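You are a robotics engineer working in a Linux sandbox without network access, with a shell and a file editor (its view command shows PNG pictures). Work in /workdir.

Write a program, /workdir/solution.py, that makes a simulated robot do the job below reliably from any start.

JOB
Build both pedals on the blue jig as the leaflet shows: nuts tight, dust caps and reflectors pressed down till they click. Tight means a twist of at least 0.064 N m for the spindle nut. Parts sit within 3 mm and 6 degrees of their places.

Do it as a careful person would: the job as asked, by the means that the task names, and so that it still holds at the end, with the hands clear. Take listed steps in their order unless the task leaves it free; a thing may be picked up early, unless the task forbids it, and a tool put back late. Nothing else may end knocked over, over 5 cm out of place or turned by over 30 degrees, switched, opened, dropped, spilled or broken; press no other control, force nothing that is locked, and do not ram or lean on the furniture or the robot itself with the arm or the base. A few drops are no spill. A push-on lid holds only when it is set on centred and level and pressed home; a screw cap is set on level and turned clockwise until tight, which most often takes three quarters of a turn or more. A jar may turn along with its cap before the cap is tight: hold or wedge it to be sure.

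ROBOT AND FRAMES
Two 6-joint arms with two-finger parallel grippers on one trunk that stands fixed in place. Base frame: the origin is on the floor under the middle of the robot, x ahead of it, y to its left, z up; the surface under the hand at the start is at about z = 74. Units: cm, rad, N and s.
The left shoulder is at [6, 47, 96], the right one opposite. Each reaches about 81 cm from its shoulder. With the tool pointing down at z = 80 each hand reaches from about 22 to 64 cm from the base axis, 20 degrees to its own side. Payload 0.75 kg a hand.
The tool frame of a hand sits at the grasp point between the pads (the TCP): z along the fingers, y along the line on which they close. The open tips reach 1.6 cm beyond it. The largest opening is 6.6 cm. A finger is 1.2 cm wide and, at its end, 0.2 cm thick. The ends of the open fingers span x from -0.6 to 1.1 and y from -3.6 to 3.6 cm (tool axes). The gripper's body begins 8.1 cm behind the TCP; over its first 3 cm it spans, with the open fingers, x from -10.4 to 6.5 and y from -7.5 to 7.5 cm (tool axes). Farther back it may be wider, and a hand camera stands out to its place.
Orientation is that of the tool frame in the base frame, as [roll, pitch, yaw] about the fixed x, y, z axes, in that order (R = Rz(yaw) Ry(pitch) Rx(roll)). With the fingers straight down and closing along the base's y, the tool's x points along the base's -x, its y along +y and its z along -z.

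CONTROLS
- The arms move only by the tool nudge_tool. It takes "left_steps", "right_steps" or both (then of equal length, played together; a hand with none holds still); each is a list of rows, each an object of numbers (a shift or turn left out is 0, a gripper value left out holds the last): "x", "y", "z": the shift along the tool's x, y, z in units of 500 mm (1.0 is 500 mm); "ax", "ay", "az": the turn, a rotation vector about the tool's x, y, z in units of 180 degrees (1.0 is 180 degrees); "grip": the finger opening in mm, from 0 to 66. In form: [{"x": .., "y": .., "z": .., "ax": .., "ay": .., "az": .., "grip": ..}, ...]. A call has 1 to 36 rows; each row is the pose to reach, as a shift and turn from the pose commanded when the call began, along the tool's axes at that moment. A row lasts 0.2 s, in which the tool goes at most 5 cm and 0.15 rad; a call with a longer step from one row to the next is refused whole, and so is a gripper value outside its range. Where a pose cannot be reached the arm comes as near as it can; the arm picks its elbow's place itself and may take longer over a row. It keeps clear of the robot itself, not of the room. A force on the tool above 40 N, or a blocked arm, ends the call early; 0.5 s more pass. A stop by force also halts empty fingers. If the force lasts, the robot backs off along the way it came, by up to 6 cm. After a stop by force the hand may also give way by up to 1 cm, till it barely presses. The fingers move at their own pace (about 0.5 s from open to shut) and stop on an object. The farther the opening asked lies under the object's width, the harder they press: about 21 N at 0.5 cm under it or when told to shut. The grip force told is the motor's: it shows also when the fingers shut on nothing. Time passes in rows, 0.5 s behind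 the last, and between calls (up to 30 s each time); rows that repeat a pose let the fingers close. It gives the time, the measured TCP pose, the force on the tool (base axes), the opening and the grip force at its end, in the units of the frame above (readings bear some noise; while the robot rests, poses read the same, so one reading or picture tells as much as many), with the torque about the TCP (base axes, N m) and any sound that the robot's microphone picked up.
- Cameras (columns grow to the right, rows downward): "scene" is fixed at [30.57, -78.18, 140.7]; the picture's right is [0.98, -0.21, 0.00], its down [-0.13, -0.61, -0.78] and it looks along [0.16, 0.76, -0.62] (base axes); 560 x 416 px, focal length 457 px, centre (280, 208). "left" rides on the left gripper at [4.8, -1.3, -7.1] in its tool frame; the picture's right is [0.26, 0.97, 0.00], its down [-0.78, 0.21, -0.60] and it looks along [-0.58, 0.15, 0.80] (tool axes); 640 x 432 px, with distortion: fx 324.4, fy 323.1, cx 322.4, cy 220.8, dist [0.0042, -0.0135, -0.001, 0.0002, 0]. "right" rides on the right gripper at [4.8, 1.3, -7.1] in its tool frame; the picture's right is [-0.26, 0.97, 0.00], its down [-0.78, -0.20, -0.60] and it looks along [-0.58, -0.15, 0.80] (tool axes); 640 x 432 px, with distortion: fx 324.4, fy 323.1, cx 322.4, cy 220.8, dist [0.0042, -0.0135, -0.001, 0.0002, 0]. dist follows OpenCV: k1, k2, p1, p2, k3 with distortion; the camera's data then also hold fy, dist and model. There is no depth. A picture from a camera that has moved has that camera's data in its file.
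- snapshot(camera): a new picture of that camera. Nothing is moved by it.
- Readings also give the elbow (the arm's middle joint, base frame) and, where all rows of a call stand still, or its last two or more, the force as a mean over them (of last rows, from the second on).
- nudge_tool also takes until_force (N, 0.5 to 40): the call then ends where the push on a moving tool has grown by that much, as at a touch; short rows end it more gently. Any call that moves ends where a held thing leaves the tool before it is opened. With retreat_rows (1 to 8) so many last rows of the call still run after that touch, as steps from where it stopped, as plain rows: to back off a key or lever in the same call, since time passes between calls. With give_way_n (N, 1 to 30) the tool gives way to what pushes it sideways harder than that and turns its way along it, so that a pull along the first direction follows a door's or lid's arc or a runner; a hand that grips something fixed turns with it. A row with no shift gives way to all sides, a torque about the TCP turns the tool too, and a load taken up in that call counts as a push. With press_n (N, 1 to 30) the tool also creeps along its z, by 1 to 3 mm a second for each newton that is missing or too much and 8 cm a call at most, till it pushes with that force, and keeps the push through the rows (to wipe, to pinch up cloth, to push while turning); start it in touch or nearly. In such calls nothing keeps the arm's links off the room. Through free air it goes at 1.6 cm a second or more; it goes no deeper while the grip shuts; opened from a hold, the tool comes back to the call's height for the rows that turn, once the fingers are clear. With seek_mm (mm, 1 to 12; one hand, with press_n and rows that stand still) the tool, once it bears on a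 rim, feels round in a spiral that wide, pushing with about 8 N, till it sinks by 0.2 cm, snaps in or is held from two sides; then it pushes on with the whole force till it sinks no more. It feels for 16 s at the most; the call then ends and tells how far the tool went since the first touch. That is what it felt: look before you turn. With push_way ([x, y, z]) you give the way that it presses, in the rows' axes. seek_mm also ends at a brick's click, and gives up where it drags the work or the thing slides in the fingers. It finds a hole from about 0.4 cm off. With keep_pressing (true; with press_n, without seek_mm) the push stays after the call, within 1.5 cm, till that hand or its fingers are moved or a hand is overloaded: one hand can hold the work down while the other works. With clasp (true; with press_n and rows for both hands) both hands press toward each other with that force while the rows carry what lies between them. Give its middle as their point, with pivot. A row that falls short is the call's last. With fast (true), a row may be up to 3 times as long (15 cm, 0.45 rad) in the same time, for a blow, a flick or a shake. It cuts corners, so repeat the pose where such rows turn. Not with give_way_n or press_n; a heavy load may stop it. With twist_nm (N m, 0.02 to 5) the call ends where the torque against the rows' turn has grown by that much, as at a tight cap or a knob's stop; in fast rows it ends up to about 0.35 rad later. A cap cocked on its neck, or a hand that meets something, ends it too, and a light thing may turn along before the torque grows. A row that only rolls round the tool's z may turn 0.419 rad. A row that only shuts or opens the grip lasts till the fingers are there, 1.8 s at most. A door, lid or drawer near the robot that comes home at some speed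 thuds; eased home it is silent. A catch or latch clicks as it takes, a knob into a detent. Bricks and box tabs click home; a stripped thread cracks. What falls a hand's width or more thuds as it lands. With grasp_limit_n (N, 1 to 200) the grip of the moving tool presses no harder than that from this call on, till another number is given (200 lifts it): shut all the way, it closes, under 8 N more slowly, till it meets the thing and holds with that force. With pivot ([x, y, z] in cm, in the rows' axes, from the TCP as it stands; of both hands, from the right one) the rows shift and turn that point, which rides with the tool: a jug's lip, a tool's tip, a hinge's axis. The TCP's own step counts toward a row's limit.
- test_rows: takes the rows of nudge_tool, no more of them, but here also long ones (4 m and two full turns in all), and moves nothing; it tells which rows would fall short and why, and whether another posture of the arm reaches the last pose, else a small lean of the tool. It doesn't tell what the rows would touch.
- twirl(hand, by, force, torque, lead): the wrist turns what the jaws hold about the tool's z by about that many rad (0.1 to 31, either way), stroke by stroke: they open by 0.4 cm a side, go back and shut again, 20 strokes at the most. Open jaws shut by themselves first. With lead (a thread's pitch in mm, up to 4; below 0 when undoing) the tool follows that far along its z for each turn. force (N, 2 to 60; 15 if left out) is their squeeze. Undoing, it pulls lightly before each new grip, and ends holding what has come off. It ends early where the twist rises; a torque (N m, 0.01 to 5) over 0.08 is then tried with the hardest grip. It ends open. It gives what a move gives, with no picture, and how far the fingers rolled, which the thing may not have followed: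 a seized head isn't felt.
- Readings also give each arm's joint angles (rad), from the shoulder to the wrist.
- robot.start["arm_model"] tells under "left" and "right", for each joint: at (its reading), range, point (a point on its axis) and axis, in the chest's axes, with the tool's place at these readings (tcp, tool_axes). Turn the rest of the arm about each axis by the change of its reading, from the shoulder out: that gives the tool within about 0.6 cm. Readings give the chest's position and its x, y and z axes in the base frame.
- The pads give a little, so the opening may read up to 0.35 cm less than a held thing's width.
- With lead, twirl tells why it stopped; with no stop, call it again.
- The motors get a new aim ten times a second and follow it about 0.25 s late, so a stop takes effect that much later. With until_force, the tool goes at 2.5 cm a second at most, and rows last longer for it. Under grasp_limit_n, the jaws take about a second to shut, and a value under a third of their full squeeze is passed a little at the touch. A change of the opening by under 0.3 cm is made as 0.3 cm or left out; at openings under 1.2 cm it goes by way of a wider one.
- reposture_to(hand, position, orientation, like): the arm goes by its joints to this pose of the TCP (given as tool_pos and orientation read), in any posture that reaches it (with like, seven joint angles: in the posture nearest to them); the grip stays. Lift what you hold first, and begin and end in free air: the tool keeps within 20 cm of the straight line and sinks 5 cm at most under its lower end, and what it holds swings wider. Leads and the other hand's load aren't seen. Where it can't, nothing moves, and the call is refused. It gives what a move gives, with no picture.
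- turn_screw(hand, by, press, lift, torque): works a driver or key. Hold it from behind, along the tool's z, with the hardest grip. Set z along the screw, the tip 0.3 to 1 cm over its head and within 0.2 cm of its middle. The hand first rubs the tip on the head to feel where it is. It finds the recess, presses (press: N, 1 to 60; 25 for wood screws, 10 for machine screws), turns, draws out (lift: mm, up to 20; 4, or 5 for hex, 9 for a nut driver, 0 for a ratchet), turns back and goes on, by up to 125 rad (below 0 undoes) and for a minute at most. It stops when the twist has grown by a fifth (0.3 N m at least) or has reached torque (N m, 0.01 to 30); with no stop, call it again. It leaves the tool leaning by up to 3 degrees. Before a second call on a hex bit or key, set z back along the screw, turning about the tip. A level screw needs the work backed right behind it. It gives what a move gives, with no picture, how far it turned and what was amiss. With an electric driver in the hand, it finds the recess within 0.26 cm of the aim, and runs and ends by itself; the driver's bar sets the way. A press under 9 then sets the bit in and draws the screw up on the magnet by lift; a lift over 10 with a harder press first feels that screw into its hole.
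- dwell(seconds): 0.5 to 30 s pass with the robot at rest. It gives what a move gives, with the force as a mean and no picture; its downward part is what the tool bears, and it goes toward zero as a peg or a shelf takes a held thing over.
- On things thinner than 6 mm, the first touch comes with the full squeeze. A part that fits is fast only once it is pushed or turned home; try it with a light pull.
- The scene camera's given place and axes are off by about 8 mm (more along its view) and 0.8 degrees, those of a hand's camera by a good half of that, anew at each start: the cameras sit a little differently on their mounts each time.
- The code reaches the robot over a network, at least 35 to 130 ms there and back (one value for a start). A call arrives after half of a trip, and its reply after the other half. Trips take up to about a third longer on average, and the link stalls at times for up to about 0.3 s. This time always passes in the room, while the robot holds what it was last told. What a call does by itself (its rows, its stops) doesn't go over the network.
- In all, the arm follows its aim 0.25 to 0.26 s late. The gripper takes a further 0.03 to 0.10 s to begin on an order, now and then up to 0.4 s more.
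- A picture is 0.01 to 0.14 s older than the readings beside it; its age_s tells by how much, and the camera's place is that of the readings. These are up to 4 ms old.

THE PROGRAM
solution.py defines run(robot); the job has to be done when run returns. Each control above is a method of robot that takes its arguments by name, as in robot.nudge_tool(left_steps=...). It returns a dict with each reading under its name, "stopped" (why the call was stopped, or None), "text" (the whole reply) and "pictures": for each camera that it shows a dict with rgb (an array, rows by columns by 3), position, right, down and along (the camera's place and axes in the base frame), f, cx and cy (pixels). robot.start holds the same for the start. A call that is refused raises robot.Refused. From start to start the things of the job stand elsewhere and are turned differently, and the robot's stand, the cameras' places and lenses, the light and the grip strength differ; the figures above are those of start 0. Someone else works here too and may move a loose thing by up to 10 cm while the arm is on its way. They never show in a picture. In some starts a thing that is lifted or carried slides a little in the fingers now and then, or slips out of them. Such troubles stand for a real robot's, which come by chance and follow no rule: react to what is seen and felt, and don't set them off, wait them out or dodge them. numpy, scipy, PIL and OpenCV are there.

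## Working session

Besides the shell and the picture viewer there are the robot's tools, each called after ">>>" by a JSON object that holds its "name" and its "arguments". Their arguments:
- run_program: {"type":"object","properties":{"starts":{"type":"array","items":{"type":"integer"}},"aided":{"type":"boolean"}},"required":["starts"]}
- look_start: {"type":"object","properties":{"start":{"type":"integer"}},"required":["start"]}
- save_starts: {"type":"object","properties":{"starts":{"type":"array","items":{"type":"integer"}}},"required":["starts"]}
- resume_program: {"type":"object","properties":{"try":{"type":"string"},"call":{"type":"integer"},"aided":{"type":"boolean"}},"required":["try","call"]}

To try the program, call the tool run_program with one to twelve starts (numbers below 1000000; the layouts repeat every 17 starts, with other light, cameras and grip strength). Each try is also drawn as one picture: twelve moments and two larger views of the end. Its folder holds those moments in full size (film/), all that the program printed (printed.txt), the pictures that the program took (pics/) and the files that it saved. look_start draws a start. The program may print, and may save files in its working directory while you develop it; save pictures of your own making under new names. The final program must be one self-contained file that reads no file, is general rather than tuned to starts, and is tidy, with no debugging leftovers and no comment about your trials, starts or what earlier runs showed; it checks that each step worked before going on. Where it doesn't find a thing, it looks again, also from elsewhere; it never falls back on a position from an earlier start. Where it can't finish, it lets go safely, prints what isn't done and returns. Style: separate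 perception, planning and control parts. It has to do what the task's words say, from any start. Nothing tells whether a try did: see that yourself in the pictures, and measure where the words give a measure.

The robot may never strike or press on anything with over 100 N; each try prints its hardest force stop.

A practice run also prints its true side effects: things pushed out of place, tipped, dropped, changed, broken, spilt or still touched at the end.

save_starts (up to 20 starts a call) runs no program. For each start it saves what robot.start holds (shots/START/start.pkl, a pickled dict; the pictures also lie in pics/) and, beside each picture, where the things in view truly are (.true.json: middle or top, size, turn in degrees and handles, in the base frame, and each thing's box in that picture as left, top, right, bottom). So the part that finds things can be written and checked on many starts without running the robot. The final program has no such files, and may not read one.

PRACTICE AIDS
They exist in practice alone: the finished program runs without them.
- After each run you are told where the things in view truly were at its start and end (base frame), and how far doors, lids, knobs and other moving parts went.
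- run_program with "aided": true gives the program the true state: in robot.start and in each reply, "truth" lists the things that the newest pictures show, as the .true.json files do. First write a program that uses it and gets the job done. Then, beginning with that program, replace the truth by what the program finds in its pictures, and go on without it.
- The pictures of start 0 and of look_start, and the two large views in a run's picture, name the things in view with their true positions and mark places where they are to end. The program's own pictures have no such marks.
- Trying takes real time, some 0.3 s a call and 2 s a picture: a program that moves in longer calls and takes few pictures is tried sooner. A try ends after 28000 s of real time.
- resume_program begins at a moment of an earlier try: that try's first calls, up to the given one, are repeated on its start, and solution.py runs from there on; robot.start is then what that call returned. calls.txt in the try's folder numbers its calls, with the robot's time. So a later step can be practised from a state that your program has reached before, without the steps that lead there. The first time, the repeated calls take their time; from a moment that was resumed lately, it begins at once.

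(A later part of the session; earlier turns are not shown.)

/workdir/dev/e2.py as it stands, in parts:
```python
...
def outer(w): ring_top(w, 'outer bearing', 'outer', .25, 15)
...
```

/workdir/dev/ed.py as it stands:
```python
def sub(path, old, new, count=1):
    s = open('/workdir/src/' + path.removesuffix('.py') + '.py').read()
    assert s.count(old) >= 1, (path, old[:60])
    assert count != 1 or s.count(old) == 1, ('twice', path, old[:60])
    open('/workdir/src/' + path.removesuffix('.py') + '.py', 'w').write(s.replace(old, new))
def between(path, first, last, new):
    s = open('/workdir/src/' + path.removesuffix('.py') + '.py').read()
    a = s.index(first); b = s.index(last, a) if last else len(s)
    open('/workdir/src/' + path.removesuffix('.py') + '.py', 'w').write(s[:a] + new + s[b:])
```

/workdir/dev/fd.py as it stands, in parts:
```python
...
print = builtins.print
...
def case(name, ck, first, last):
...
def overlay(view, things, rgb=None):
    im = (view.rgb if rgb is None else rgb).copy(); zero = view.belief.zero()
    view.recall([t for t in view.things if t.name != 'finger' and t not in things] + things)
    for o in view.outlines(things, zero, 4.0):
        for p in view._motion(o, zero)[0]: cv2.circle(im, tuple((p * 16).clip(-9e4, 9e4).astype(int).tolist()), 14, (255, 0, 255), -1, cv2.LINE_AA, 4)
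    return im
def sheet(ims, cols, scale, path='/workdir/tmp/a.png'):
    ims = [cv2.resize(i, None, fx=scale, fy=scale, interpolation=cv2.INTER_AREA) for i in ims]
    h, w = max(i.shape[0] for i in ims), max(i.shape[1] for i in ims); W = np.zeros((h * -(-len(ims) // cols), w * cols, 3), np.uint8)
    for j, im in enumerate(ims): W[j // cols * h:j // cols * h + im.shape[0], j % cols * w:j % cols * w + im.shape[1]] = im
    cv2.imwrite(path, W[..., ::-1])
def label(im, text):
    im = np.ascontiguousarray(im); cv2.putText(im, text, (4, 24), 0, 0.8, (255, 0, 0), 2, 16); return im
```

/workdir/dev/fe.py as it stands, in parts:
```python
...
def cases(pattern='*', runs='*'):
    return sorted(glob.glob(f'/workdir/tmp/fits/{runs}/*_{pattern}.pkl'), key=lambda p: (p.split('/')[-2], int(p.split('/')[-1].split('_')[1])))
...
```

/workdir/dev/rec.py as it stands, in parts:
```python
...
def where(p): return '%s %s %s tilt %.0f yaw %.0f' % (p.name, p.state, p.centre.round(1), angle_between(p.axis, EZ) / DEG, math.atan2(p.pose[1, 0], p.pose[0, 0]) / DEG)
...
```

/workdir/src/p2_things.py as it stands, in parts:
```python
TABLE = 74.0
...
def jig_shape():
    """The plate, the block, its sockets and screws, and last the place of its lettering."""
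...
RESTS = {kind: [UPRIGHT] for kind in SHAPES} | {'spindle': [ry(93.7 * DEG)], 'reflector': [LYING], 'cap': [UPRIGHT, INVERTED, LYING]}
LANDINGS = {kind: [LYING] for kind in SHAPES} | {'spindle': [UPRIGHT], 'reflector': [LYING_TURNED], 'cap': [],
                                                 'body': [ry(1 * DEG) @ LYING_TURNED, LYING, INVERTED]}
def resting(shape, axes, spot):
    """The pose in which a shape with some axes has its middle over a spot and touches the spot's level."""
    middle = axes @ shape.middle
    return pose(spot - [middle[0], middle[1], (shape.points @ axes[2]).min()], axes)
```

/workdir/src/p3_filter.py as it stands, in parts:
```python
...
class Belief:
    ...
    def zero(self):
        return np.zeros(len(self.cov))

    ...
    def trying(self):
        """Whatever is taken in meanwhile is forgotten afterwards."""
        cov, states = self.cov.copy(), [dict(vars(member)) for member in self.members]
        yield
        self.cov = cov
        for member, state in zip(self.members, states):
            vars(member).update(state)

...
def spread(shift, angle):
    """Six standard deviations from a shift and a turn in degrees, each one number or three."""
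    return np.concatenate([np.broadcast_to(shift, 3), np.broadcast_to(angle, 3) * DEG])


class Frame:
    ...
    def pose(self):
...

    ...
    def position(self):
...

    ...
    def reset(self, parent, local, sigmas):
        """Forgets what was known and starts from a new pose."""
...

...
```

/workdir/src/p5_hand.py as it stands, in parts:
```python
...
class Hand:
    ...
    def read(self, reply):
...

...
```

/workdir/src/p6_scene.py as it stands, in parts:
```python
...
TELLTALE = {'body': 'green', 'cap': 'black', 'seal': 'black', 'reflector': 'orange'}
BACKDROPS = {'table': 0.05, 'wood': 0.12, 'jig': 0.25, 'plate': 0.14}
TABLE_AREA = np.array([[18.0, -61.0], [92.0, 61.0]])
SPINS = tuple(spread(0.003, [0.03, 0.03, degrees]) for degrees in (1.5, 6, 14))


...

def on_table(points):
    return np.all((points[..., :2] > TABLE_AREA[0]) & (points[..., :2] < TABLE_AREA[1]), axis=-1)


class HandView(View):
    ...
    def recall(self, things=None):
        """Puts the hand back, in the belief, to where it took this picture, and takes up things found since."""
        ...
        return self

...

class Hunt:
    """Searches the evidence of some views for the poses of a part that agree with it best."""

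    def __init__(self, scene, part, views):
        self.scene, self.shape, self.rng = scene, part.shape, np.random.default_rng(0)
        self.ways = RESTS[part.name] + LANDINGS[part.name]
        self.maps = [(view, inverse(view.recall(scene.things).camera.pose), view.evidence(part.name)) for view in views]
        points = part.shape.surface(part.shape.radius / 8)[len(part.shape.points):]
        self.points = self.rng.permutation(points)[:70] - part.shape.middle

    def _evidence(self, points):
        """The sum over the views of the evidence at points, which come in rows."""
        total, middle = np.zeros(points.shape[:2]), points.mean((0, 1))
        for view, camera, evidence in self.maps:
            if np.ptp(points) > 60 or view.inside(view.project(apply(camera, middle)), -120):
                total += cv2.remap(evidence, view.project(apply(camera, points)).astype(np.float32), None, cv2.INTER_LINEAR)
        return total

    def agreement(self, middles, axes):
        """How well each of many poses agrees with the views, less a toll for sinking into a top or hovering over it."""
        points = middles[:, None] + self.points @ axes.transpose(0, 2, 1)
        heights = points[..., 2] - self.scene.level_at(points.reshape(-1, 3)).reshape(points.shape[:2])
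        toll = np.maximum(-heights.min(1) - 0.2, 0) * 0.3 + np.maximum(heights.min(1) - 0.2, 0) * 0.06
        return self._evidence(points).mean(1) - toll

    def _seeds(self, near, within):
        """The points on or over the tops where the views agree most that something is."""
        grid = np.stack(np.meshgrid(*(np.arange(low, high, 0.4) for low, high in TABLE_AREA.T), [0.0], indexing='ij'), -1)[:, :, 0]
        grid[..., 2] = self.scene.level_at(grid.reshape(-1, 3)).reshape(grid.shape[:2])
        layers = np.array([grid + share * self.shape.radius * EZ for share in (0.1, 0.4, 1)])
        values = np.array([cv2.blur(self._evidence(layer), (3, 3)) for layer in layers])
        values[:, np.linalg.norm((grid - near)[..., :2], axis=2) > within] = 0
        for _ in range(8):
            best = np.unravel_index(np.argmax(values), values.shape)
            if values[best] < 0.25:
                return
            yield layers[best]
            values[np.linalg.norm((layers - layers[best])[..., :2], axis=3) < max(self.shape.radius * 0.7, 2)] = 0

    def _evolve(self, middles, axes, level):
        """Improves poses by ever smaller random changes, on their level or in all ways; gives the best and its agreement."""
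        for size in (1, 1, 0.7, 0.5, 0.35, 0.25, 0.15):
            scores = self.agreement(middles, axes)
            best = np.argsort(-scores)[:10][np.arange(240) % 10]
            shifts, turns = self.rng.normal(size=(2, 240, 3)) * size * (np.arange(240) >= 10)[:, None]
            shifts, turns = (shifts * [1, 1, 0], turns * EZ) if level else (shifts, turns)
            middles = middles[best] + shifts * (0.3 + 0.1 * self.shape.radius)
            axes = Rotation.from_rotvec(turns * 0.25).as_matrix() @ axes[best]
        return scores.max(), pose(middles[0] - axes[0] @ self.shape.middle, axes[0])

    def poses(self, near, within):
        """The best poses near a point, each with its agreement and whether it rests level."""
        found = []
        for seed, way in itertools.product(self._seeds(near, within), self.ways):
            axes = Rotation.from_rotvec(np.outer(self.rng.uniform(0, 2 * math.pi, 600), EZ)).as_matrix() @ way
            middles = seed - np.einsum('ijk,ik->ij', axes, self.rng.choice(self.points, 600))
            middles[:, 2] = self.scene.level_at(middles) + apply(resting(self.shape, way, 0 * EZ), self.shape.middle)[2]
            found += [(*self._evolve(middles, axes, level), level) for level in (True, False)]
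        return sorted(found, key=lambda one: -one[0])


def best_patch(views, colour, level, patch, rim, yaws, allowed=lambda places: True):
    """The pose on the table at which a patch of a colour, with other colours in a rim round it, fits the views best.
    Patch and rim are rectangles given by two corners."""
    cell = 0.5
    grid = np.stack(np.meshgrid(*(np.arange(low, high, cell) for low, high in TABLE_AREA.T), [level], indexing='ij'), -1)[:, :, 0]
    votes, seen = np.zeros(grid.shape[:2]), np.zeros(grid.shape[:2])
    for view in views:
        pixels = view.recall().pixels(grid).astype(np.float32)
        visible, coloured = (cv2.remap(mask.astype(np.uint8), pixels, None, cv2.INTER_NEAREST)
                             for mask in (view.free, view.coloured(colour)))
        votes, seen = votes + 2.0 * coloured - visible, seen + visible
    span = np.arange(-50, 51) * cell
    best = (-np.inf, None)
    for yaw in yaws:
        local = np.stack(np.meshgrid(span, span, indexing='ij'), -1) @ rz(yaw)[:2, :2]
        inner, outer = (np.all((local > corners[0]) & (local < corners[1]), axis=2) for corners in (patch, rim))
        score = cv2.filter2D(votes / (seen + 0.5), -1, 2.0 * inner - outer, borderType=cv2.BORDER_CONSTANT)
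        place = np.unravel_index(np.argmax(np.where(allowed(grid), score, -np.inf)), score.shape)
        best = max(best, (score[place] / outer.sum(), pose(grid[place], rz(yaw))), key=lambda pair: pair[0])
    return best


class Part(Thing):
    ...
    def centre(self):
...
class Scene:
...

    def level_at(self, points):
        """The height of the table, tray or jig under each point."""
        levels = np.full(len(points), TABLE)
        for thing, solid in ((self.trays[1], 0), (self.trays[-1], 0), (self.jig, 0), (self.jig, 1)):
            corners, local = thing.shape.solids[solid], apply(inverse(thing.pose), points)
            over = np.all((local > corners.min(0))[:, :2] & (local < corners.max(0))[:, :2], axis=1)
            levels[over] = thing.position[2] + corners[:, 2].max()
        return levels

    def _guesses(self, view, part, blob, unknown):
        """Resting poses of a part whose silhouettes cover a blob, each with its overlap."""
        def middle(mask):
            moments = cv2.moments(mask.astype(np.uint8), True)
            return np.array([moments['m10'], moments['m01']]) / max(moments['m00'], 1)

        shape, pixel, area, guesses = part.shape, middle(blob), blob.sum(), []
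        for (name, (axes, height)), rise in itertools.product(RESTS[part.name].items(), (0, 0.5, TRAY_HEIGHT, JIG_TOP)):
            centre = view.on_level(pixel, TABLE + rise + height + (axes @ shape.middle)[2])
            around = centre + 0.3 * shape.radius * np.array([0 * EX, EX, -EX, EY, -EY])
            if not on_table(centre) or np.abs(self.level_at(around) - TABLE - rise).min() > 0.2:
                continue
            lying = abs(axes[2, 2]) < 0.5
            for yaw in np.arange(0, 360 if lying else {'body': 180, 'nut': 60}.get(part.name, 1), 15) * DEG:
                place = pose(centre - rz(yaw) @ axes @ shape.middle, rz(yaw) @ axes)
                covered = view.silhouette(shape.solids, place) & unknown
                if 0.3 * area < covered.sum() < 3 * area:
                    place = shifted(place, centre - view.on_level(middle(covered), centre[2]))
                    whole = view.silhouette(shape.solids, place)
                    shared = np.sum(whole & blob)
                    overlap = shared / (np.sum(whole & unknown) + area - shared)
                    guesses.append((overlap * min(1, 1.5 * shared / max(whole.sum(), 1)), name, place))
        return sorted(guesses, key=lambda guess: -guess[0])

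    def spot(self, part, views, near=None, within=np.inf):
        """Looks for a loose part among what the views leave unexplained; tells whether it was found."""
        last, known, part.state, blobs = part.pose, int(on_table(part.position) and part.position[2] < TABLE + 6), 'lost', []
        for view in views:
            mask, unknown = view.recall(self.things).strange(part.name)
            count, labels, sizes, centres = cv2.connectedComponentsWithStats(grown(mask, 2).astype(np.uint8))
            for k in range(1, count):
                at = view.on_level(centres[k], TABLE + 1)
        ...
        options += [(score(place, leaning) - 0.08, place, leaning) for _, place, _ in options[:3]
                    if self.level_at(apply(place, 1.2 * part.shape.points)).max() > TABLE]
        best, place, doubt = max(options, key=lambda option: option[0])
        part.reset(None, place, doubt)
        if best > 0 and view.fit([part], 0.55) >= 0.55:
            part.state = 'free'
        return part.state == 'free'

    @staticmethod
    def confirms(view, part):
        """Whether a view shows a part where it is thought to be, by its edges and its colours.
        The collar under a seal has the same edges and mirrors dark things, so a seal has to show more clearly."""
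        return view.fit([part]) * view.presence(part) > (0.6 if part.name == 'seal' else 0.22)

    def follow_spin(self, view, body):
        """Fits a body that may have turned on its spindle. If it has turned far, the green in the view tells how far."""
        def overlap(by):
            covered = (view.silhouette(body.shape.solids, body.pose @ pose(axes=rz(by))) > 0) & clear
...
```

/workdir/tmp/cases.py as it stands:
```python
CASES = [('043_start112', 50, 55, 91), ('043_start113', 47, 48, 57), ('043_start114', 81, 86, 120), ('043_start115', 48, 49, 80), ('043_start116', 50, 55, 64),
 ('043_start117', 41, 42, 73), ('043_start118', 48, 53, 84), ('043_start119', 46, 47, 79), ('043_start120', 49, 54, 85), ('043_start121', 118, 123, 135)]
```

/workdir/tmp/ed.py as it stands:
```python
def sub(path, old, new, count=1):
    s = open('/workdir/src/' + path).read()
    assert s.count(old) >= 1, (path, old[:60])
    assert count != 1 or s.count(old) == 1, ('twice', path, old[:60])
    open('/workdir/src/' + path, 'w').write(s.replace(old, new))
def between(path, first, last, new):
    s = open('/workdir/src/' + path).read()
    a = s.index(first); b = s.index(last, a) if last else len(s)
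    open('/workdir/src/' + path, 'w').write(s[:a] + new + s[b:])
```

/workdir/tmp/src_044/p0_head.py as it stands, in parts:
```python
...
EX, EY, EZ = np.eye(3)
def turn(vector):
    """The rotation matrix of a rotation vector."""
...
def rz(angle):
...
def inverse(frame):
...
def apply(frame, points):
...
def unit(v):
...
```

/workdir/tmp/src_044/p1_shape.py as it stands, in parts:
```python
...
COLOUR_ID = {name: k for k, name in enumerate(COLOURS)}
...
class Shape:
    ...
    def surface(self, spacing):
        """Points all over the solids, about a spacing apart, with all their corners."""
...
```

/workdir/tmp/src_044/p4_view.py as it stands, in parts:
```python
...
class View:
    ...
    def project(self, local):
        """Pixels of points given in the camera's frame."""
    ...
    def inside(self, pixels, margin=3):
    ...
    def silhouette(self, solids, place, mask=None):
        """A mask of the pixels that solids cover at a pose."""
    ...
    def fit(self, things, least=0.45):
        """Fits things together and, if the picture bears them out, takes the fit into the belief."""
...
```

```bash
cd /workdir; cat src/p9_skills.py
```

```text
# ======================================================================================
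# Control: what one hand does with the parts
# ======================================================================================

THIN = ('seal', 'washer', 'reflector')
GUIDED = 0.5
STROKE = 48 * DEG
NUT_SQUEEZE = 20
NUT_GAPS = (1.05, 1.37)
TIGHT = 0.08


class Worker:
    """The skills of one arm. Each checks its own result and raises a Mishap where that is wrong."""

    TOUCH = 3.5
    SLIPS = (spread([0.015, 0.005, 0.015], [0.15, 0.5, 0.15]), spread([0.15, 0.02, 0.15], [1, 5, 1]),
             spread([0.5, 0.03, 0.5], [2, 14, 2]))
    SHIFTS = (spread([0.02, 0.02, 0], [0, 0, 0.3]), spread([0.3, 0.3, 0.03], [1, 1, 5]))

    def __init__(self, robot, scene, planner, hand):
        self.scene, self.planner, self.hand, self.arm = scene, planner, hand, Arm(robot, hand)
        self.load, self.load_gap, self.parked = None, 0.0, False

    # ----- moving and looking

    def _check(self, done):
        if self.load and self.hand.gap < 0.4 * self.load_gap:
            part, self.load = self.load, None
            part.lose()
            raise Mishap(f'the {part.name} has left the fingers')
        if not done:
            raise Mishap(f'the {self.hand.name} arm was stopped')

    def move(self, target, step=2.5, **options):
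        self._check(self.arm.move(target, step, **options))

    def travel(self, target, grip=None):
        self.parked = False
        path = self.planner.route(self.hand, target, max(self.hand.gap, grip or 0), self.load)
        self._check(self.arm.follow(path, grip=grip))

    def settle(self, target, point, across=0.08, height=0.08, tries=6):
        """Trims until a point of the tool is where it is at a target pose."""
        for _ in range(tries):
            error = apply(target, point) - apply(self.hand.tool.pose, point)
            if np.hypot(*error[:2]) < across and abs(error[2]) < height:
                break
            self._check(self.arm.edge(point, 0.7 * error[:2], -0.7 * error[2] * (abs(error[2]) > height)))

    def back_off(self, way):
        """Draws the empty fingers back along themselves."""
        target = backed(self.hand.tool.pose, way)
        if self.hand.reaches(target):
            self.arm.move(target, 1.2)

    def park(self):
        if not self.parked:
            spot = np.array([31, 53 * self.hand.side, 103])
            options = [pose(spot, tool_axes(0.25 * self.hand.side, 0.25) @ rz(roll * DEG)) for roll in range(0, 360, 20)]
            self.travel(min(filter(self.hand.reaches, options),
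                            key=lambda tool: abs(self.hand.joints_for(tool)[5] - 0.8 * self.hand.joints[5])))
            self.parked = True

    def look(self, skip=None, spun=None):
        """Takes a picture, and fits to it the load, a body that may have spun, and the fixed things."""
        view = self.scene.view(self.hand)
        if self.load:
            grip = pose(apply(self.load.pose, self.load.grasp.point), self.hand.tool.pose[:3, :3])
            view.track(self.load, self.SLIPS, grip)
        if spun:
            self.scene.follow_spin(view, spun)
        self.scene.anchor(view, [skip, spun])
        return view

    # ----- taking and putting down

    def inspect(self, part, grasp):
        """Goes near a part and finds out exactly how it stands."""
        self.travel(self.planner.grasp_pose(part.pose, grasp, 1), grasp.opening)
        view = self.look(part)
        self.scene.check_loose(view, part)
        if part.parent:
            self._sight(part, view)
        elif not self.scene.spot(part, [view], part.centre, 18):
            raise Mishap(f'the {part.name} is no longer there')

    def _sight(self, part, view):
        """Fits a part that is about to be taken; it is gone if neither its edges nor its colours show."""
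        support = view.track(part, self.SHIFTS, pose(part.centre), 0.4)
        if support < 0.4 and view.count > 12 and (support < 0.15 or view.presence(part) < 0.85):
            part.lose()
            raise Mishap(f'the {part.name} is no longer there')

    def pick(self, part, grasp):
        def target(share=0.0):
            return self.planner.grasp_pose(part.pose, grasp, share)

        pad = apply(inverse(grasp.tool), grasp.point)
        self.travel(target(0.6), grasp.opening)
        try:
            self._sight(part, self.look(part))
            self.move(target(0.3), 1.2)
            self._sight(part, self.look(part))
            self.move(raised(target(0.04), 0.25), 0.8)
            self.settle(raised(target(), 0.25), pad, 0.12, 0.2, 3)
            self._sight(part, self.look(part))
            self.settle(raised(target(), -0.15 * (part.parent is None and part.name in THIN)), pad)
            self.arm.grip(0, 2, grasp_limit_n=GRIP_LIMITS.get(part.name, 200))
            if not max(0.12, grasp.width - 0.36) < self.hand.gap < grasp.width + 0.3:
                self.arm.grip(grasp.opening)
                part.loosen(self.SHIFTS[1], pose(part.centre))
                raise Mishap(f'the fingers missed the {part.name}')
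        except Mishap:
            self.arm.move(target(0.6), 1.2)
            raise
        self._take_up(part, grasp)
        self.move(raised(self.hand.tool.pose, LIFT), 0.6)
        self.look()

    def _take_up(self, part, grasp):
        """From now on the part rides with the tool, centred and squared by the pads."""
        tool, tray = self.hand.tool, part.parent
        part.attach(tool)
        part.local = part.local @ pose(grasp.point, rz(grasp.skew)) @ pose(-grasp.point)
        part.loosen(spread([0.05, 0.15, 0.05], 1.5 + abs(grasp.skew) / DEG / 4), pose(apply(part.pose, grasp.point), tool.pose[:3, :3]))
        local, rows = part.seen_from(tool)
        self.scene.belief.observe([(rows[:3] - skew(local[:3, :3] @ grasp.point) @ rows[3:])[1], -(skew(local[:3, 2]) @ rows[3:])[1]],
                                  [-apply(local, grasp.point)[1], -local[1, 2]], np.array([0.02, DEG]))
        part.state, part.holder, part.grasp = 'held', self.hand, grasp
        self.load, self.load_gap = part, self.hand.gap
        if tray:
            tray.loosen(spread([0.08, 0.08, 0], [0, 0, 0.3]))

    def _let_go(self):
        part, self.load = self.load, None
        self.arm.grip(max(part.grasp.width + 1.0, 1.6))
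        part.holder = None
        return part

    def set_down(self, goal):
        """Puts the load on the table."""
        def target(height):
            tool = goal @ inverse(self.load.local)
            return raised(tool, height + max(0, TABLE - apply(tool, PAD)[:, 2].min()))

        self.travel(target(LIFT))
        self.look()
        self.move(target(0.5), 0.6)
        self.settle(target(0.4), self.load.local[:3, 3], 0.3, 0.15, 3)
        for height in (0.0, -0.25, -0.5):
            self.move(target(height), 0.3, free=False)
            if self.hand.force[2] > self.TOUCH:
                break
        self.move(target(0), 0.3, free=False)
        part = self._let_go()
        part.reset(None, goal, self.SHIFTS[1])
        part.state = 'free'
        self.back_off(STAND_OFF)
        if not self.scene.spot(part, [self.look(part)], part.centre, 18):
            raise Mishap(f'the {part.name} did not stay where it was put')

    # ----- fitting

    def _offset(self, place):
        """How far the load lies beside the way into its place, and the height of its foot there. What counts is
        the point that meets the rim or, once the place guides the load, the point that the fingers hold."""
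        local = inverse(place.base.pose) @ self.load.pose
        depth = place.fit.entry - local[2, 3]
        along = self.load.grasp.point[2] if depth > GUIDED else max(depth, 0)
        beside = (apply(local, along * EZ) - place.local(0)[:3, 3]) * [1, 1, 0]
        return place.base.pose[:3, :3] @ beside, local[2, 3]

    def _feel(self, place, rise=0.0):
        """The offset as a picture shows it while the load may be moving the pedal, and how far that is lifted."""
        place.pedal.rock(0 if place.kind == 'spindle' else 1.2, rise)
        self.look(spun=place.pedal.body)
        found = *self._offset(place), place.pedal.sway.local[2, 3]
        place.pedal.rock(0)
        return found

    def _caught(self, place, target):
        """Whether the nut has caught its thread: lifted a little, it then takes the spindle along."""
        for aim in (0.35, 0.55, 0.75):
            self.move(target(place.fit.entry + aim), 0.6, free=False)
            if self._offset(place)[1] > place.fit.entry + 0.25:
                break
        _, height, rise = self._feel(place, 0.3)
        return rise > max(0.2, height - place.fit.entry + 0.25)

    def _sink(self, place, target, aim):
        """Lowers the load until it is deep enough to let go, or bears on something."""
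        fit, stride = place.fit, 0.9
        while aim > fit.release - 0.8:
            aim = max(aim - stride, fit.release) if aim > fit.release else aim - 0.25
            self.move(target(aim), 0.3 if stride < 1 else 0.4, free=False, rest=0)
            height = self._offset(place)[1]
            if height < fit.release + 0.15 or (self.hand.force[2] > self.TOUCH and height - aim > 0.25) or height - aim > 1:
                return
            stride = 0.3 if height - aim > 0.25 or height > fit.entry - 0.3 else 1.2

    def insert(self, place, goal):
        """Lowers the load into its place. Where it meets a rim it is lifted off, moved over and lowered again.
        The tool keeps the load upright until that is guided; from then on the load may pivot in the pads."""
        def target(height):
            upright, held = place.pose(height, yaw + twist), self.load.grasp.point
            axes = (upright @ inverse(self.load.local if hold is None else hold))[:3, :3]
            return pose(apply(upright, held) + lead - axes @ apply(self.load.local, held), axes)

        fit, yaw, clicks = place.fit, place.yaw_of(goal), self.arm.clicks
        hold, lead, twist, stalls = None, np.zeros(3), 0.0, 0
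        self.travel(target(fit.entry + 1.6))
        self.look(spun=place.pedal.body)
        height = fit.entry
        self.move(target(height + 0.9), 0.6)
        self.look()
        for hop in range(18):
            self.move(target(height + 0.4), 0.6, free=False, rest=0)
            if hop == 0:
                lead -= 0.7 * self._feel(place)[0]
            before = self.load.local if hold is None else hold
            self._sink(place, target, height + 0.4)
            beside, height, _ = self._feel(place)
            place.clicked = place.kind in SNAPS and self.arm.clicks > clicks
            deep = height < fit.deep + 0.025 * hop * (place.kind in SNAPS)
            inside = place.clicked or deep and np.linalg.norm(beside) < fit.snug * (1 + hop / 8)
            if self._caught(place, target) if place.kind == 'nut' and not (inside and hop > 8) else inside:
                break
            lead = np.clip(lead - 0.5 * beside, -0.6, 0.6)
            hold = before if height < fit.entry - GUIDED else None
            if place.kind == 'spindle' and hold is not None and np.linalg.norm(beside) < 0.15:
                stalls += 1
                twist = (-1) ** stalls * (stalls // 2) * 5 * DEG
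        else:
            self.move(target(fit.entry + 1.6), 0.6, free=False)
            raise Mishap(f'the {place.kind} does not go in')
        hold = before
        self.move(target(height), 0.3, free=False)
        self._leave(place, yaw)

    def _leave(self, place, yaw):
        """Lets go of the load and sees that it has come to rest in its place."""
        part = self._let_go()
        place.take(yaw)
        place.pedal.seat.loosen(spread([0.02, 0.02, 0], [0.1, 0.1, 0]))
        for way in (3.5, 3.0):
            self.back_off(way)
            if self.scene.confirms(self.look(part, place.pedal.body), part):
                return
        part.lose()
        raise Mishap(f'the {part.name} is not in its place')

    # ----- working on what is built

    def press(self, part, pedal, axes):
        """Presses a part's top with shut fingertips, ever harder, until it clicks. The push aims at the socket,
        so that it doesn't rock the spindle. Tells whether it clicked."""
        def target(height):
            return raised(pad_pose(apply(part.pose, part.shape.points[:, 2].max() * EZ), axes, 0.02), height)

        tip, clicks = pad_point(axes, 0.02), self.arm.clicks
        self.travel(target(2))
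        self.arm.grip(0, grasp_limit_n=200)
        self.look(spun=pedal.body)
        self.move(target(0.6), 0.6)
        self.look(spun=pedal.body)
        lead = (apply(target(0), tip) - apply(self.hand.tool.pose, tip)) * [0.7, 0.7, 0]
        way = unit(pedal.seat.position - apply(target(0), tip))
        for force in (3, *range(16, SNAPS[part.name].force + 1, 8)):
            ramp = [*np.linspace(0, force, 2 + force // 5), force, force, force / 2, 2] if force > 3 else [-2, 0, 2, 3]
            done = self.arm.push(shifted(target(0), lead), tip, way, ramp)
            if self.arm.clicks > clicks or not done:
                break
            beside = (apply(self.hand.tool.pose, tip) - apply(target(0), tip)) * [1, 1, 0]
            if np.linalg.norm(beside) > 0.25:
                lead -= 0.7 * beside
                self.move(shifted(target(0.4), lead), 0.6, free=False)
        self.move(target(2), 0.8)
        return self.arm.clicks > clicks

    def sweep(self, body, by, end, axes):
        """Pushes the body round on its spindle by an angle."""
        def target(angle):
            return push_pose(body.pose, angle, np.sign(by), end, axes)

        start = -RUN_UP * np.sign(by)
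        self.travel(raised(target(start), 3))
        self.arm.grip(0, grasp_limit_n=200)
        before = body.local
        self.look(spun=body)
        by -= turn_vector(body.local[:3, :3] @ before[:3, :3].T)[2]
        self.move(target(start), 0.8)
        self.settle(target(start), FINGER_TIP * EZ, 0.3, 0.15, 3)
        angles = np.linspace(start, by, 2 + int(abs(by - start) / (4 * DEG)))
        last = target(by + start / 3)
        self._check(self.arm.follow([self.hand.joints_for(target(angle)) for angle in angles[1:]], free=False))
        body.local = body.local @ pose(axes=rz(by))
        self.move(raised(last, 3), 0.8)
        self.look(spun=body)

    def _twist(self, idle):
        """How much harder than in idle strokes the fingers twist; a high reading is repeated, as one alone is noisy."""
        if len(idle) < 5:
            return 0.0
        readings = [self.hand.torque[2] - np.median(idle)]
        while len(readings) < 5 and np.mean(readings) > TIGHT / 2:
            self.arm.wait()
            readings.append(self.hand.torque[2] - np.median(idle))
        return np.mean(readings)

    def _stroke(self, target, step, idle):
        """Grips the nut and turns it on in steps, small ones once it resists; tells whether it got tight."""
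        done, turned = self.arm.grip(0, grasp_limit_n=NUT_SQUEEZE), 0.0
        while self.hand.gap > NUT_GAPS[0]:
            self._check(done)
            twist = self._twist(idle)
            resists = twist > TIGHT / 2
            if twist < TIGHT and turned >= STROKE + 12 * DEG * resists:
                idle += [] if resists else [self.hand.torque[2]]
                break
            ahead = turned + 6 * DEG if resists else min(turned + step, STROKE)
            angles = np.linspace(turned, ahead, 2 + int((ahead - turned) / (8.1 * DEG)))[1:]
            done = self.arm.follow([self.hand.joints_for(raised(target(angle), -0.15)) for angle in angles], free=False, rest=0)
            if twist >= TIGHT and turned > 0:
                return True
            turned = ahead
        return False

    def tighten(self, nut, pedal, axes, idle):
        """Runs the nut down in strokes until the fingers twist it hard enough; idle gathers the twist of free strokes.
        The fingers grip lower after sliding off the nut, and higher while their gap is that of the washer under it."""
        def target(turned):
            middle = max(nut.local[2, 3] + 0.3, NUT_HOME + 0.5) + lift
            return pad_pose(apply(pedal.sway.pose, middle * EZ), rz(-turned) @ axes, 0.4)

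        lift, wide, missed = 0.0, 0, 0
        self.travel(backed(target(0), 4), 2.3)
        self.look(spun=pedal.body)
        self.move(backed(target(0), 1.5), 1.2)
        for stroke in range(70):
            if stroke % 4 == 0 or missed:
                nut.loosen(spread([0, 0, 0.03], [0, 0, 15]))
                view = self.look(spun=pedal.body)
                if missed > 2 and not self.scene.confirms(view, nut):
                    nut.lose()
                    raise Mishap('the nut has come off')
            self.move(target(0), 2.9)
            self.settle(target(0), pad_point(axes, 0.4), 0.15, 0.1, 4)
            near = nut.local[2, 3] < NUT_HOME + 0.14
            try:
                tight, gap = self._stroke(target, STROKE / 4 if near else STROKE, idle), self.hand.gap
            finally:
                self.arm.grip(2.3)
            if tight:
                return
            wide, missed = (wide + 1) * (gap > NUT_GAPS[1]), (missed + 1) * (gap < NUT_GAPS[0])
            lift = np.clip(lift + 0.05 * (wide > 3) - 0.08 * (missed > 0), -0.3, 0.2)
            if not missed:
                closing = (inverse(pedal.sway.pose) @ self.hand.tool.pose)[:2, 1]
                nut.local = pose(max(nut.local[2, 3] - NUT_PITCH / 6, NUT_HOME) * EZ, rz(math.atan2(*closing[::-1])))
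        raise Mishap('the nut does not get tight')
```

```bash
cd /workdir; cat dev/rec.py; cat dev/ed.py; cat dev/stop_on.py; ls runs | sed 's/_start.*//' | sort -u | tr '\n' ' '; ls runs/044_start122 runs/044_start122/ck | head -40
```

```text
# ---- development only ----
import pickle, time, sys, types, os, traceback
np.set_printoptions(suppress=True, precision=2, linewidth=200)
LOG = open('log.txt', 'a', buffering=1)
import builtins
def say(*a): builtins.print('#%d' % REC.count, *a, file=LOG)
def print(*a):
    say('PRINT', *a)
    if not a[0].startswith('Mishap'): builtins.print(str(a[0])[-300:] if 'Not done' not in a[0] else a[0][:90])
class Recorder:
    def __init__(s, robot, first=0): s.r, s.start, s.Refused, s.count, s.clock, s.calls = robot, robot.start, robot.Refused, first, 0, open('calls.pkl', 'wb')
    def __getattr__(s, name):
        if name.startswith('__'): raise AttributeError(name)
        def call(**kw):
            out = getattr(s.r, name)(**kw); s.count += 1; s.clock = out.get('clock', s.clock); s.last = out
            slim = dict(out, pictures={k: {a: b for a, b in p.items() if a != 'rgb'} for k, p in out.get('pictures', {}).items()}); slim.pop('text', None)
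            pickle.dump((s.count, name, kw, slim), s.calls); s.calls.flush()
            if out.get('stopped'): say('STOP', out['stopped'])
            for k in out:
                if 'hear' in k or 'reach' in k: say(k, out[k])
            return out
        return call
class _P(pickle.Pickler):
    def persistent_id(s, o):
        if isinstance(o, Recorder): return 'robot'
        if isinstance(o, type) and globals().get(o.__name__) is o and o.__name__ not in ('ConvexHull', 'Rotation'): return 'class ' + o.__name__
        for k, v in SHAPES.items():
            if o is v: return 'shape ' + k
def checkpoint(job):
    os.makedirs('ck', exist_ok=True)
    with open('ck/%d.pkl' % REC.count, 'wb') as f: _P(f).dump(job)
def restore(path, robot):
    class U(pickle.Unpickler):
        def persistent_load(s, k): return robot if k == 'robot' else globals()[k[6:]] if k.startswith('class') else SHAPES[k[6:]]
    return U(open(path, 'rb')).load()
def draw(view):
    os.makedirs('v', exist_ok=True); zero = view.belief.zero()
    cv2.imwrite('v/%d.jpg' % view.number, view.rgb[..., ::-1], [cv2.IMWRITE_JPEG_QUALITY, 96])
    pts = [view._motion(o, zero)[0] for o in view.outlines([t for t in view.things if t.name != 'tray' or 1], zero, 4.0)]
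    np.save('v/%d.npy' % view.number, np.vstack(pts).astype(np.float32) if pts else np.zeros((0, 2)))
def hook(cls, name, before=None, after=None):
    inner = cls.__dict__[name]; static = isinstance(inner, staticmethod); inner = getattr(cls, name)
    def f(*a, **k):
        if before: before(*a, **k)
        r = inner(*a, **k)
        if after: after(r, *a, **k)
        return r
    setattr(cls, name, staticmethod(f) if static else f)
def att(T): return 'az %.0f lean %.0f at %s' % (math.atan2(T[1, 2], T[0, 2]) / DEG, math.atan2(-T[2, 0], -T[2, 2]) / DEG, T[:3, 3].round(1))
def where(p): return '%s %s %s tilt %.0f yaw %.0f' % (p.name, p.state, p.centre.round(1), angle_between(p.axis, EZ) / DEG, math.atan2(p.pose[1, 0], p.pose[0, 0]) / DEG)
def instrument():
    def numbered(r, scene, hand): r.number = REC.count; r.notes = []
    hook(Scene, 'view', after=numbered)
    hook(View, 'fit', after=lambda r, v, things, *a: hasattr(v, 'notes') and v.count and v.notes.append('%s %.2f/%d' % (things[0].name[:5], r, v.count)))
    hook(View, 'track', after=lambda r, v, t, *a: say('  track %s %.2f/%d' % (t.name, r, v.count), (t.local[:3, 3], turn_vector(t.local[:3, :3]) / DEG) if t.parent and t.state == 'held' else where(t)) or (t.state != 'held' and draw(v)))
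    hook(Worker, 'look', after=lambda v, w, *a, **k: (say('  look', w.hand.name, *v.notes), draw(v)))
    hook(Scene, 'spot', after=lambda r, s, p, views, *a: (say('spot', r, where(p), views[-1].notes[-1:]), [draw(v.recall(s.things)) for v in views]))
    hook(Job, 'leg', after=lambda l, s, place, detour=None: l.hand is None or say('plan %.1f' % l.cost, l.hand.name, 'final' if l.final else 'REST', 'pt', l.grasp.point, 'skew %.0f way %s' % (l.grasp.skew / DEG, l.grasp.ways[0]), att(place.part.pose @ l.grasp.tool), '->', att(l.target @ l.grasp.tool)))
    hook(Worker, '_feel', after=lambda r, w, place, *a: say(' feel', r[0][:2] * 10, 'h %.2f up %.2f' % r[1:], 'F', w.hand.force))
    hook(Worker, '_sink', after=lambda r, w, place, *a: say(' sunk to %.2f' % w._offset(place)[1], 'F', w.hand.force))
    hook(Worker, 'settle', after=lambda r, w, T, pt, *a: say('  settled', (apply(w.hand.tool.pose, pt) - apply(T, pt)) * 10, 'F', w.hand.force))
    hook(Arm, 'grip', after=lambda r, a, o, *x, **k: say('  grip', o, 'gap', a.hand.gap, 'N', a.hand.squeeze, 'Fz', a.hand.force[2], 'tz', a.hand.torque[2]))
    hook(Arm, 'push', after=lambda r, a, T, pt, way, fs: say(' push', max(fs), r, (apply(a.hand.tool.pose, pt) - apply(T, pt)) * 10, 'F', a.hand.force, 'gap', a.hand.gap))
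    hook(Worker, '_twist', after=lambda r, w, idle: say('  twist %.3f' % r, 'gap', w.hand.gap, 'Fz', w.hand.force[2], 'z %.2f' % w.hand.latest[2, 3]))
    hook(Worker, '_stroke', after=lambda r, w, t, step, idle: say(' stroke', 'tight' if r else 'free' if w.hand.gap > 1.05 else 'lost', 'from %.0f' % (step / DEG), 'n', len(idle)))
    hook(Job, 'bring_forward', before=lambda j, place: say('== FORWARD', place))
    for n in ('inspect', 'pick', 'insert', 'set_down', 'press', 'sweep', 'tighten'): hook(Worker, n, before=lambda w, *a, n=n: say(n.upper(), w.hand.name))
    hook(Worker, 'sweep', after=lambda r, w, body, by, *a: say('swept by %.0f' % (by / DEG), where(body)))
    hook(Job, 'find', before=lambda j, p, *a: say('FIND', where(p)))
    hook(Job, 'build', before=lambda j, place: (say('== BUILD', place, 't=%.0f cpu=%.0f' % (REC.clock, time.process_time())), checkpoint(j)))
    hook(Job, 'explore', after=lambda r, j: (say('jig', j.scene.jig.position, 'leaflet', j.scene.leaflet.position), checkpoint(j)))
    def mishap(s, *a): Exception.__init__(s, *a); say('MISHAP', *a)
    Mishap.__init__ = mishap
class Halt(Exception): pass
def run(robot):
    global REC
    REC = Recorder(robot); instrument(); path = globals().get('RESUME')
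    if path: REC.count = int(os.path.basename(path)[:-4])
    job = restore(path, REC) if path else Job(REC)
    if 'prepare' in globals(): prepare(job)
    try: job.work()
    except Halt: pass
    except Exception: say(traceback.format_exc()); print(traceback.format_exc()[-600:])
    say('END t=%.0f cpu=%.0f' % (REC.clock, time.process_time())); checkpoint(job); job.finish()
def sub(path, old, new, count=1):
    s = open('/workdir/src/' + path.removesuffix('.py') + '.py').read()
    assert s.count(old) >= 1, (path, old[:60])
    assert count != 1 or s.count(old) == 1, ('twice', path, old[:60])
    open('/workdir/src/' + path.removesuffix('.py') + '.py', 'w').write(s.replace(old, new))
def between(path, first, last, new):
    s = open('/workdir/src/' + path.removesuffix('.py') + '.py').read()
    a = s.index(first); b = s.index(last, a) if last else len(s)
    open('/workdir/src/' + path.removesuffix('.py') + '.py', 'w').write(s[:a] + new + s[b:])
def prepare(job):
    seen = []
    inner = Mishap.__init__
    def m(s, *a):
        inner(s, *a); seen.append(a)
    Mishap.__init__ = m
    def stop(*a):
        if len(seen) >= globals().get('MAX_MISHAPS', 8): raise Halt
    hook(Job, 'build', before=stop)
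002 003 004 005 006 007 008 009 010 011 012 013 014 015 016 017 018 019 020 021 022 023 024 025 026 027 028 029 030 031 032 033 034 035 036 037 038 039 040 041 043 044 runs/044_start122:
calls.pkl
calls.txt
ck
film
film.png
log.txt
pics
printed.txt
solution.py
v

runs/044_start122/ck:
176.pkl
241.pkl
27.pkl
276.pkl
314.pkl
354.pkl
402.pkl
441.pkl
474.pkl
505.pkl
534.pkl
566.pkl
66.pkl
810.pkl
813.pkl
815.pkl
817.pkl
819.pkl
822.pkl
824.pkl
87.pkl
97.pkl
```

```bash
cd /workdir/dev; python - <<'EOF'
from ed import *
between('p6_scene', 'class Hunt:', 'def best_patch', '''class Hunt:
    """Searches the evidence of some views for the poses of a part that agree with it best."""

    def __init__(self, scene, part, views):
        self.shape, self.ways, self.rng = part.shape, RESTS[part.name] + LANDINGS[part.name], np.random.default_rng(0)
        self.maps = [(view, view.recall(scene.things).camera.pose, view.evidence(part.name)) for view in views]
        self.points = self.rng.permutation(part.shape.surface(part.shape.radius / 8)[len(part.shape.points):])[:70] - part.shape.middle
        self.faces = 2 / np.ptp(part.shape.points, axis=0) / np.sum(1 / np.ptp(part.shape.points, axis=0))
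        self.grid = table_grid(0)
        self.grid[..., 2] = scene.level_at(self.grid.reshape(-1, 3)).reshape(self.grid.shape[:2])

    def _levels(self, points):
        cells = np.clip(np.round((points[..., :2] - TABLE_AREA[0]) / CELL), 0, np.subtract(self.grid.shape[:2], 1)).astype(int)
        return self.grid[cells[..., 0], cells[..., 1], 2]

    def _evidence(self, points):
        """For each view that may show some rows of points, its place and its evidence at them."""
        middle = points.mean((0, 1))
        for view, camera, evidence in self.maps:
            if np.ptp(points[..., 1]) > 60 or view.inside(view.project(apply(inverse(camera), middle)), -120):
                pixels = view.project(apply(inverse(camera), points)).astype(np.float32)
                yield camera[:3, 3], cv2.remap(evidence, pixels, None, cv2.INTER_LINEAR)

    def agreement(self, middles, axes):
        """How much evidence each of many poses covers, less a toll for sinking into a top or hovering over it."""
        points = middles[:, None] + self.points @ axes.transpose(0, 2, 1)
        heights = np.sort(points[..., 2] - self._levels(points), axis=1)
        toll = np.maximum(-heights[:, 2] - 0.1, 0) * 0.3 + np.maximum(heights[:, 0] - 0.2, 0) * 0.06
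        return sum(evidence.mean(1) * (np.abs(np.einsum('ij,ijk->ik', unit(middles - eye), axes)) @ self.faces)
                   for eye, evidence in self._evidence(points)) - toll

    def _seeds(self, near, within):
        """The points on or over the tops where the views agree most that something is."""
        layers = np.array([self.grid + share * self.shape.radius * EZ for share in (0.1, 0.4, 1)])
        values = np.array([cv2.blur(sum(evidence for _, evidence in self._evidence(layer)), (2, 2)) for layer in layers])
        values[:, np.linalg.norm((self.grid - near)[..., :2], axis=2) > within] = 0
        for _ in range(8):
            best = np.unravel_index(np.argmax(values), values.shape)
            if values[best] < 0.25:
                return
            yield layers[best]
            values[np.linalg.norm((layers - layers[best])[..., :2], axis=3) < max(self.shape.radius * 0.7, 2)] = 0

    def _evolve(self, middles, axes, level):
        """Improves poses by ever smaller random changes, on their level or in all ways, and gives the best."""
        for size in (1, 1, 0.7, 0.5, 0.35, 0.25, 0.15):
            scores = self.agreement(middles, axes)
            best = np.argsort(-scores)[:10][np.arange(240) % 10]
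            shifts, turns = self.rng.normal(size=(2, 240, 3)) * size * (np.arange(240) >= 10)[:, None]
            shifts, turns = (shifts * [1, 1, 0], turns * EZ) if level else (shifts, turns)
            middles = middles[best] + shifts * (0.3 + 0.1 * self.shape.radius)
            axes = Rotation.from_rotvec(turns * 0.25).as_matrix() @ axes[best]
        return Guess(scores.max(), pose(middles[0] - axes[0] @ self.shape.middle, axes[0]), LEVEL if level else LEANING)

    def guesses(self, near, within):
        """The poses near a point that agree best, the best first."""
        found = []
        for seed, way in itertools.product(self._seeds(near, within), self.ways):
            axes = Rotation.from_rotvec(np.outer(self.rng.uniform(0, 2 * math.pi, 600), EZ)).as_matrix() @ way
            middles = seed - np.einsum('ijk,ik->ij', axes, self.rng.choice(self.points, 600))
            middles[:, 2] = self._levels(middles) + apply(resting(self.shape, way, 0 * EZ), self.shape.middle)[2]
            found.append(self._evolve(middles, axes, True))
            if np.ptp(self._levels(seed + 1.5 * self.points @ rz(0))) or np.ptp(self._levels(middles)):
                found.append(self._evolve(middles, axes, False))
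        return sorted((guess for guess in found if guess.agreement > 0.1), key=lambda guess: -guess.agreement)


''')
sub('p6_scene', '''SPINS = tuple(spread(0.003, [0.03, 0.03, degrees]) for degrees in (1.5, 6, 14))
''', '''CELL = 0.4
SPINS = tuple(spread(0.003, [0.03, 0.03, degrees]) for degrees in (1.5, 6, 14))
LEVEL, LEANING = spread([0.4, 0.4, 0.04], [1, 1, 8]), spread(0.4, 8)

# A pose that a loose part may have, with its agreement with the views and the doubt about it.
Guess = collections.namedtuple('Guess', 'agreement pose doubt')
''')
sub('p6_scene', '''def on_table(points):
''', '''def table_grid(height):
    return np.stack(np.meshgrid(*(np.arange(low, high, CELL) for low, high in TABLE_AREA.T), [float(height)], indexing='ij'), -1)[:, :, 0]


def on_table(points):
''')
sub('p6_scene', '''    cell = 0.5
    grid = np.stack(np.meshgrid(*(np.arange(low, high, cell) for low, high in TABLE_AREA.T), [level], indexing='ij'), -1)[:, :, 0]
''', '''    grid = table_grid(level)
''')
sub('p6_scene', 'span = np.arange(-50, 51) * cell', 'span = np.arange(-62, 63) * CELL')
between('p6_scene', '    def level_at(self, points):', '    @staticmethod\n    def confirms', '''    def level_at(self, points):
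        """The height of the table, tray, holder or jig under each point."""
        levels = np.full(len(points), TABLE)
        for thing in (*self.trays.values(), self.jig):
            local = apply(inverse(thing.pose), points)[:, :2]
            for corners in itertools.compress(thing.shape.solids, np.isin(thing.shape.colours, BEARING)):
                over = np.all((local > corners.min(0)[:2]) & (local < corners.max(0)[:2]), axis=1)
                levels[over] = np.maximum(levels[over], thing.position[2] + corners[:, 2].max())
        return levels

    def _fit_guess(self, part, guess, views):
        """Fits a guess to the views that show most of it; gives the mean support and how like the part it looks."""
        part.reset(None, guess.pose, guess.doubt)
        areas = [np.sum(view.recall().silhouette(part.shape.solids, guess.pose) & view.free) for view in views]
        fits = [(view.recall(self.things + [part]).fit([part], 0.3), view.count, view.likeness(part, self.belief.zero()))
                for view in (views[k] for k in np.argsort(areas)[::-1][:3] if areas[k] > 0.15 * max(areas))]
        supports, counts, likenesses = np.reshape(fits, (-1, 3)).T
        return np.array([supports, likenesses]) @ counts / max(counts.sum(), 1) * (counts.sum() >= 14)

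    def spot(self, part, views, near=np.zeros(3), within=np.inf):
        """Looks for a loose part as it lay last, in its holder and among what the views leave unexplained.
        Tells whether it was found; a part that was not stays lost at the likeliest spot."""
        def merit(guess):
            with self.belief.trying():
                support, likeness = self._fit_guess(part, guess, views)
                agreement = hunt.agreement(part.centre[None], part.pose[None, :3, :3])[0]
            return (support + 0.6 * likeness + 0.6 * agreement / scale - 0.08 * (guess.doubt is LEANING)) * (support > 0.5)

        last, part.state = part.pose, 'lost'
        hunt = Hunt(self, part, views)
        guesses = hunt.guesses(near, within)
        scale = max([0.5] + [guess.agreement for guess in guesses])
        guesses = [guess for guess in guesses[:7] if guess.agreement > 0.4 * scale]
        if on_table(last[:3, 3]) and last[2, 3] < TABLE + 6:
            guesses.append(Guess(0, last, LEVEL))
        guesses += [guess._replace(pose=flipped(part.shape, guess.pose)) for guess in guesses if part.name in HEADED]
        merits = [merit(guess) for guess in guesses]
        self.merits = sorted(zip(merits, guesses), key=lambda pair: -pair[0])
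        if max(merits, default=0) <= 0:
            return False
        self._fit_guess(part, guesses[np.argmax(merits)], views)
        part.state = 'free'
        return True

''')
sub('p6_scene', '''BACKDROPS = ''', '''BEARING = [COLOUR_ID[name] for name in ('wood', 'plate', 'jig')]
HEADED = ('spindle', 'body', 'cap', 'reflector')
BACKDROPS = ''')
sub('p2_things', '''    return pose(spot - [middle[0], middle[1], (shape.points @ axes[2]).min()], axes)
''', '''    return pose(spot - [middle[0], middle[1], (shape.points @ axes[2]).min()], axes)


def flipped(shape, place):
    """The pose of a shape that is turned end for end about its middle."""
    axes = place[:3, :3]
    pivot = EZ if abs(axes[2, 2]) < 0.1 else axes[:, np.argmax(np.abs(axes[2, :2]))]
    return pose(apply(place, shape.middle), turn(math.pi * pivot) @ axes) @ pose(-shape.middle)
''')
EOF
cd ..; cat > tmp/s3.py <<'EOF'
exec(open('/workdir/dev/fd.py').read())
exec(open('/workdir/tmp/cases.py').read())
def old(job):
    job.scene.jig.shape = jig_shape()
ims = []
for c in CASES[int(sys.argv[1]):int(sys.argv[2])]:
    job, views = case(c[0], c[1], c[2], c[2] + 9); old(job); views = views[:3]
    part = next(p for p in job.scene.parts if p.state == 'lost'); t = time.time()
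    ok = job.scene.spot(part, views, part.centre, 30)
    print(c[0], '%.1f' % (time.time() - t), ok, where(part), [v.number for v in views])
    keep = part.local
    for s, g in job.scene.merits[:4]: part.local = g.pose; print('   %.2f ag %.2f' % (s, g.agreement), g.doubt is LEVEL, where(part))
    part.local = keep
    for v in views: ims.append(label(overlay(v, [part]), '%s %d' % (c[0][-3:], v.number)))
sheet(ims, 6, 0.5)
EOF
OMP_NUM_THREADS=1 python tmp/s3.py 0 10
```

```text
043_start112 5.7 True spindle free [59.8 11.  74.9] tilt 93 yaw 79 [56, 58, 61]
   1.16 ag 0.89 True spindle free [59.6 10.5 74.8] tilt 94 yaw 82
   1.08 ag 0.88 True spindle free [59.6 10.6 74.8] tilt 94 yaw 81
   1.04 ag 0.88 True spindle free [59.6 10.6 74.8] tilt 94 yaw 82
   1.03 ag 1.01 False spindle free [59.6 10.7 74.6] tilt 92 yaw -1
043_start113 4.1 True spindle free [ 77.3 -14.5  80.3] tilt 178 yaw -19 [49, 52, 54]
   1.17 ag 0.89 True spindle free [ 77.9 -14.5  80.3] tilt 180 yaw -24
   1.17 ag 0.98 True spindle free [ 77.9 -14.6  80.3] tilt 180 yaw 156
   1.10 ag 0.98 True spindle free [ 77.9 -14.6  80.3] tilt 180 yaw 157
   0.93 ag 0.62 True spindle free [ 82.1 -15.9  74.8] tilt 94 yaw -18
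043_start114 5.6 True spindle free [ 47.8 -11.   74.7] tilt 94 yaw 5 [87, 89, 92]
   1.17 ag 2.12 True spindle free [ 47.5 -11.1  74.8] tilt 94 yaw 4
   1.17 ag 2.12 True spindle free [ 47.6 -11.1  74.8] tilt 94 yaw 4
   1.06 ag 2.16 False spindle free [ 47.2 -11.   74.5] tilt 94 yaw 66
   0.91 ag 2.19 False spindle free [ 47.4 -11.1  74.6] tilt 94 yaw 35
043_start115 4.8 True spindle free [ 60.  -14.5  80.3] tilt 0 yaw -99 [50, 52, 54]
   1.44 ag 1.52 True spindle free [ 60.1 -14.5  80.3] tilt 0 yaw -102
   0.00 ag 1.76 False spindle free [ 59.1 -14.   80.9] tilt 21 yaw -84
   0.00 ag 1.06 False spindle free [ 56.1 -12.8  76.5] tilt 72 yaw 90
   0.00 ag 1.03 False spindle free [ 57.1 -11.2  75.5] tilt 93 yaw 38
043_start116 6.8 True spindle free [ 54.2 -20.3  78.4] tilt 50 yaw 28 [56, 58, 60]
   1.45 ag 1.74 False spindle free [ 54.3 -20.2  79.2] tilt 48 yaw 29
   1.42 ag 1.77 False spindle free [ 54.  -21.2  78.1] tilt 56 yaw -39
   1.37 ag 1.30 False spindle free [ 54.7 -19.3  80.7] tilt 32 yaw 17
   1.35 ag 1.82 False spindle free [ 53.7 -21.9  77.1] tilt 74 yaw -170
043_start117 2.2 False spindle lost [ 58.1 -22.   84.6] tilt 1 yaw -1 [43, 45, 47]
   0.00 ag 0.00 True spindle lost [ 58.1 -22.   84.6] tilt 1 yaw -1
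   -0.00 ag 0.00 True spindle lost [ 58.1 -22.   84.6] tilt 179 yaw -1
043_start118 6.5 True spindle free [ 52.2 -11.2  74.6] tilt 95 yaw 92 [54, 56, 59]
   1.27 ag 2.70 False spindle free [ 52.2 -11.3  74.4] tilt 93 yaw 94
   1.22 ag 2.20 True spindle free [ 52.1 -11.1  74.8] tilt 94 yaw 7
   1.12 ag 2.18 True spindle free [ 51.9 -11.2  74.8] tilt 94 yaw 7
   1.12 ag 2.19 True spindle free [ 52.1 -11.2  74.8] tilt 94 yaw 8
043_start119 4.3 False spindle lost [ 62.8 -15.   86.3] tilt 3 yaw 2 [48, 51, 53]
   0.00 ag 0.62 True spindle lost [ 63.3 -13.   81.7] tilt 0 yaw 54
   0.00 ag 0.57 False spindle lost [ 63.8 -15.8  80.1] tilt 146 yaw 128
   0.00 ag 0.44 False spindle lost [44.9 -9.3 75. ] tilt 90 yaw 166
   0.00 ag 0.42 True spindle lost [45.3 -9.  74.8] tilt 94 yaw 80
043_start120 6.0 True spindle free [57.5 -2.6 74.9] tilt 93 yaw -89 [55, 57, 60]
   1.05 ag 1.12 True spindle free [57.8 -2.2 74.8] tilt 94 yaw -88
   1.03 ag 1.27 False spindle free [57.5 -1.1 75.8] tilt 84 yaw 25
   1.01 ag 1.32 False spindle free [57.6 -1.4 75.3] tilt 90 yaw 5
   0.97 ag 1.11 True spindle free [57.8 -2.3 75.3] tilt 94 yaw -88
043_start121 6.0 True spindle free [44.4 -4.7 74.8] tilt 94 yaw -12 [124, 126, 129]
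   1.34 ag 1.99 True spindle free [44.  -4.3 74.8] tilt 94 yaw -17
   1.34 ag 1.98 True spindle free [44.  -4.5 74.8] tilt 94 yaw -15
   1.34 ag 1.99 True spindle free [44.  -4.4 74.8] tilt 94 yaw -17
   1.24 ag 2.13 False spindle free [43.8 -4.4 74.6] tilt 95 yaw -87
```

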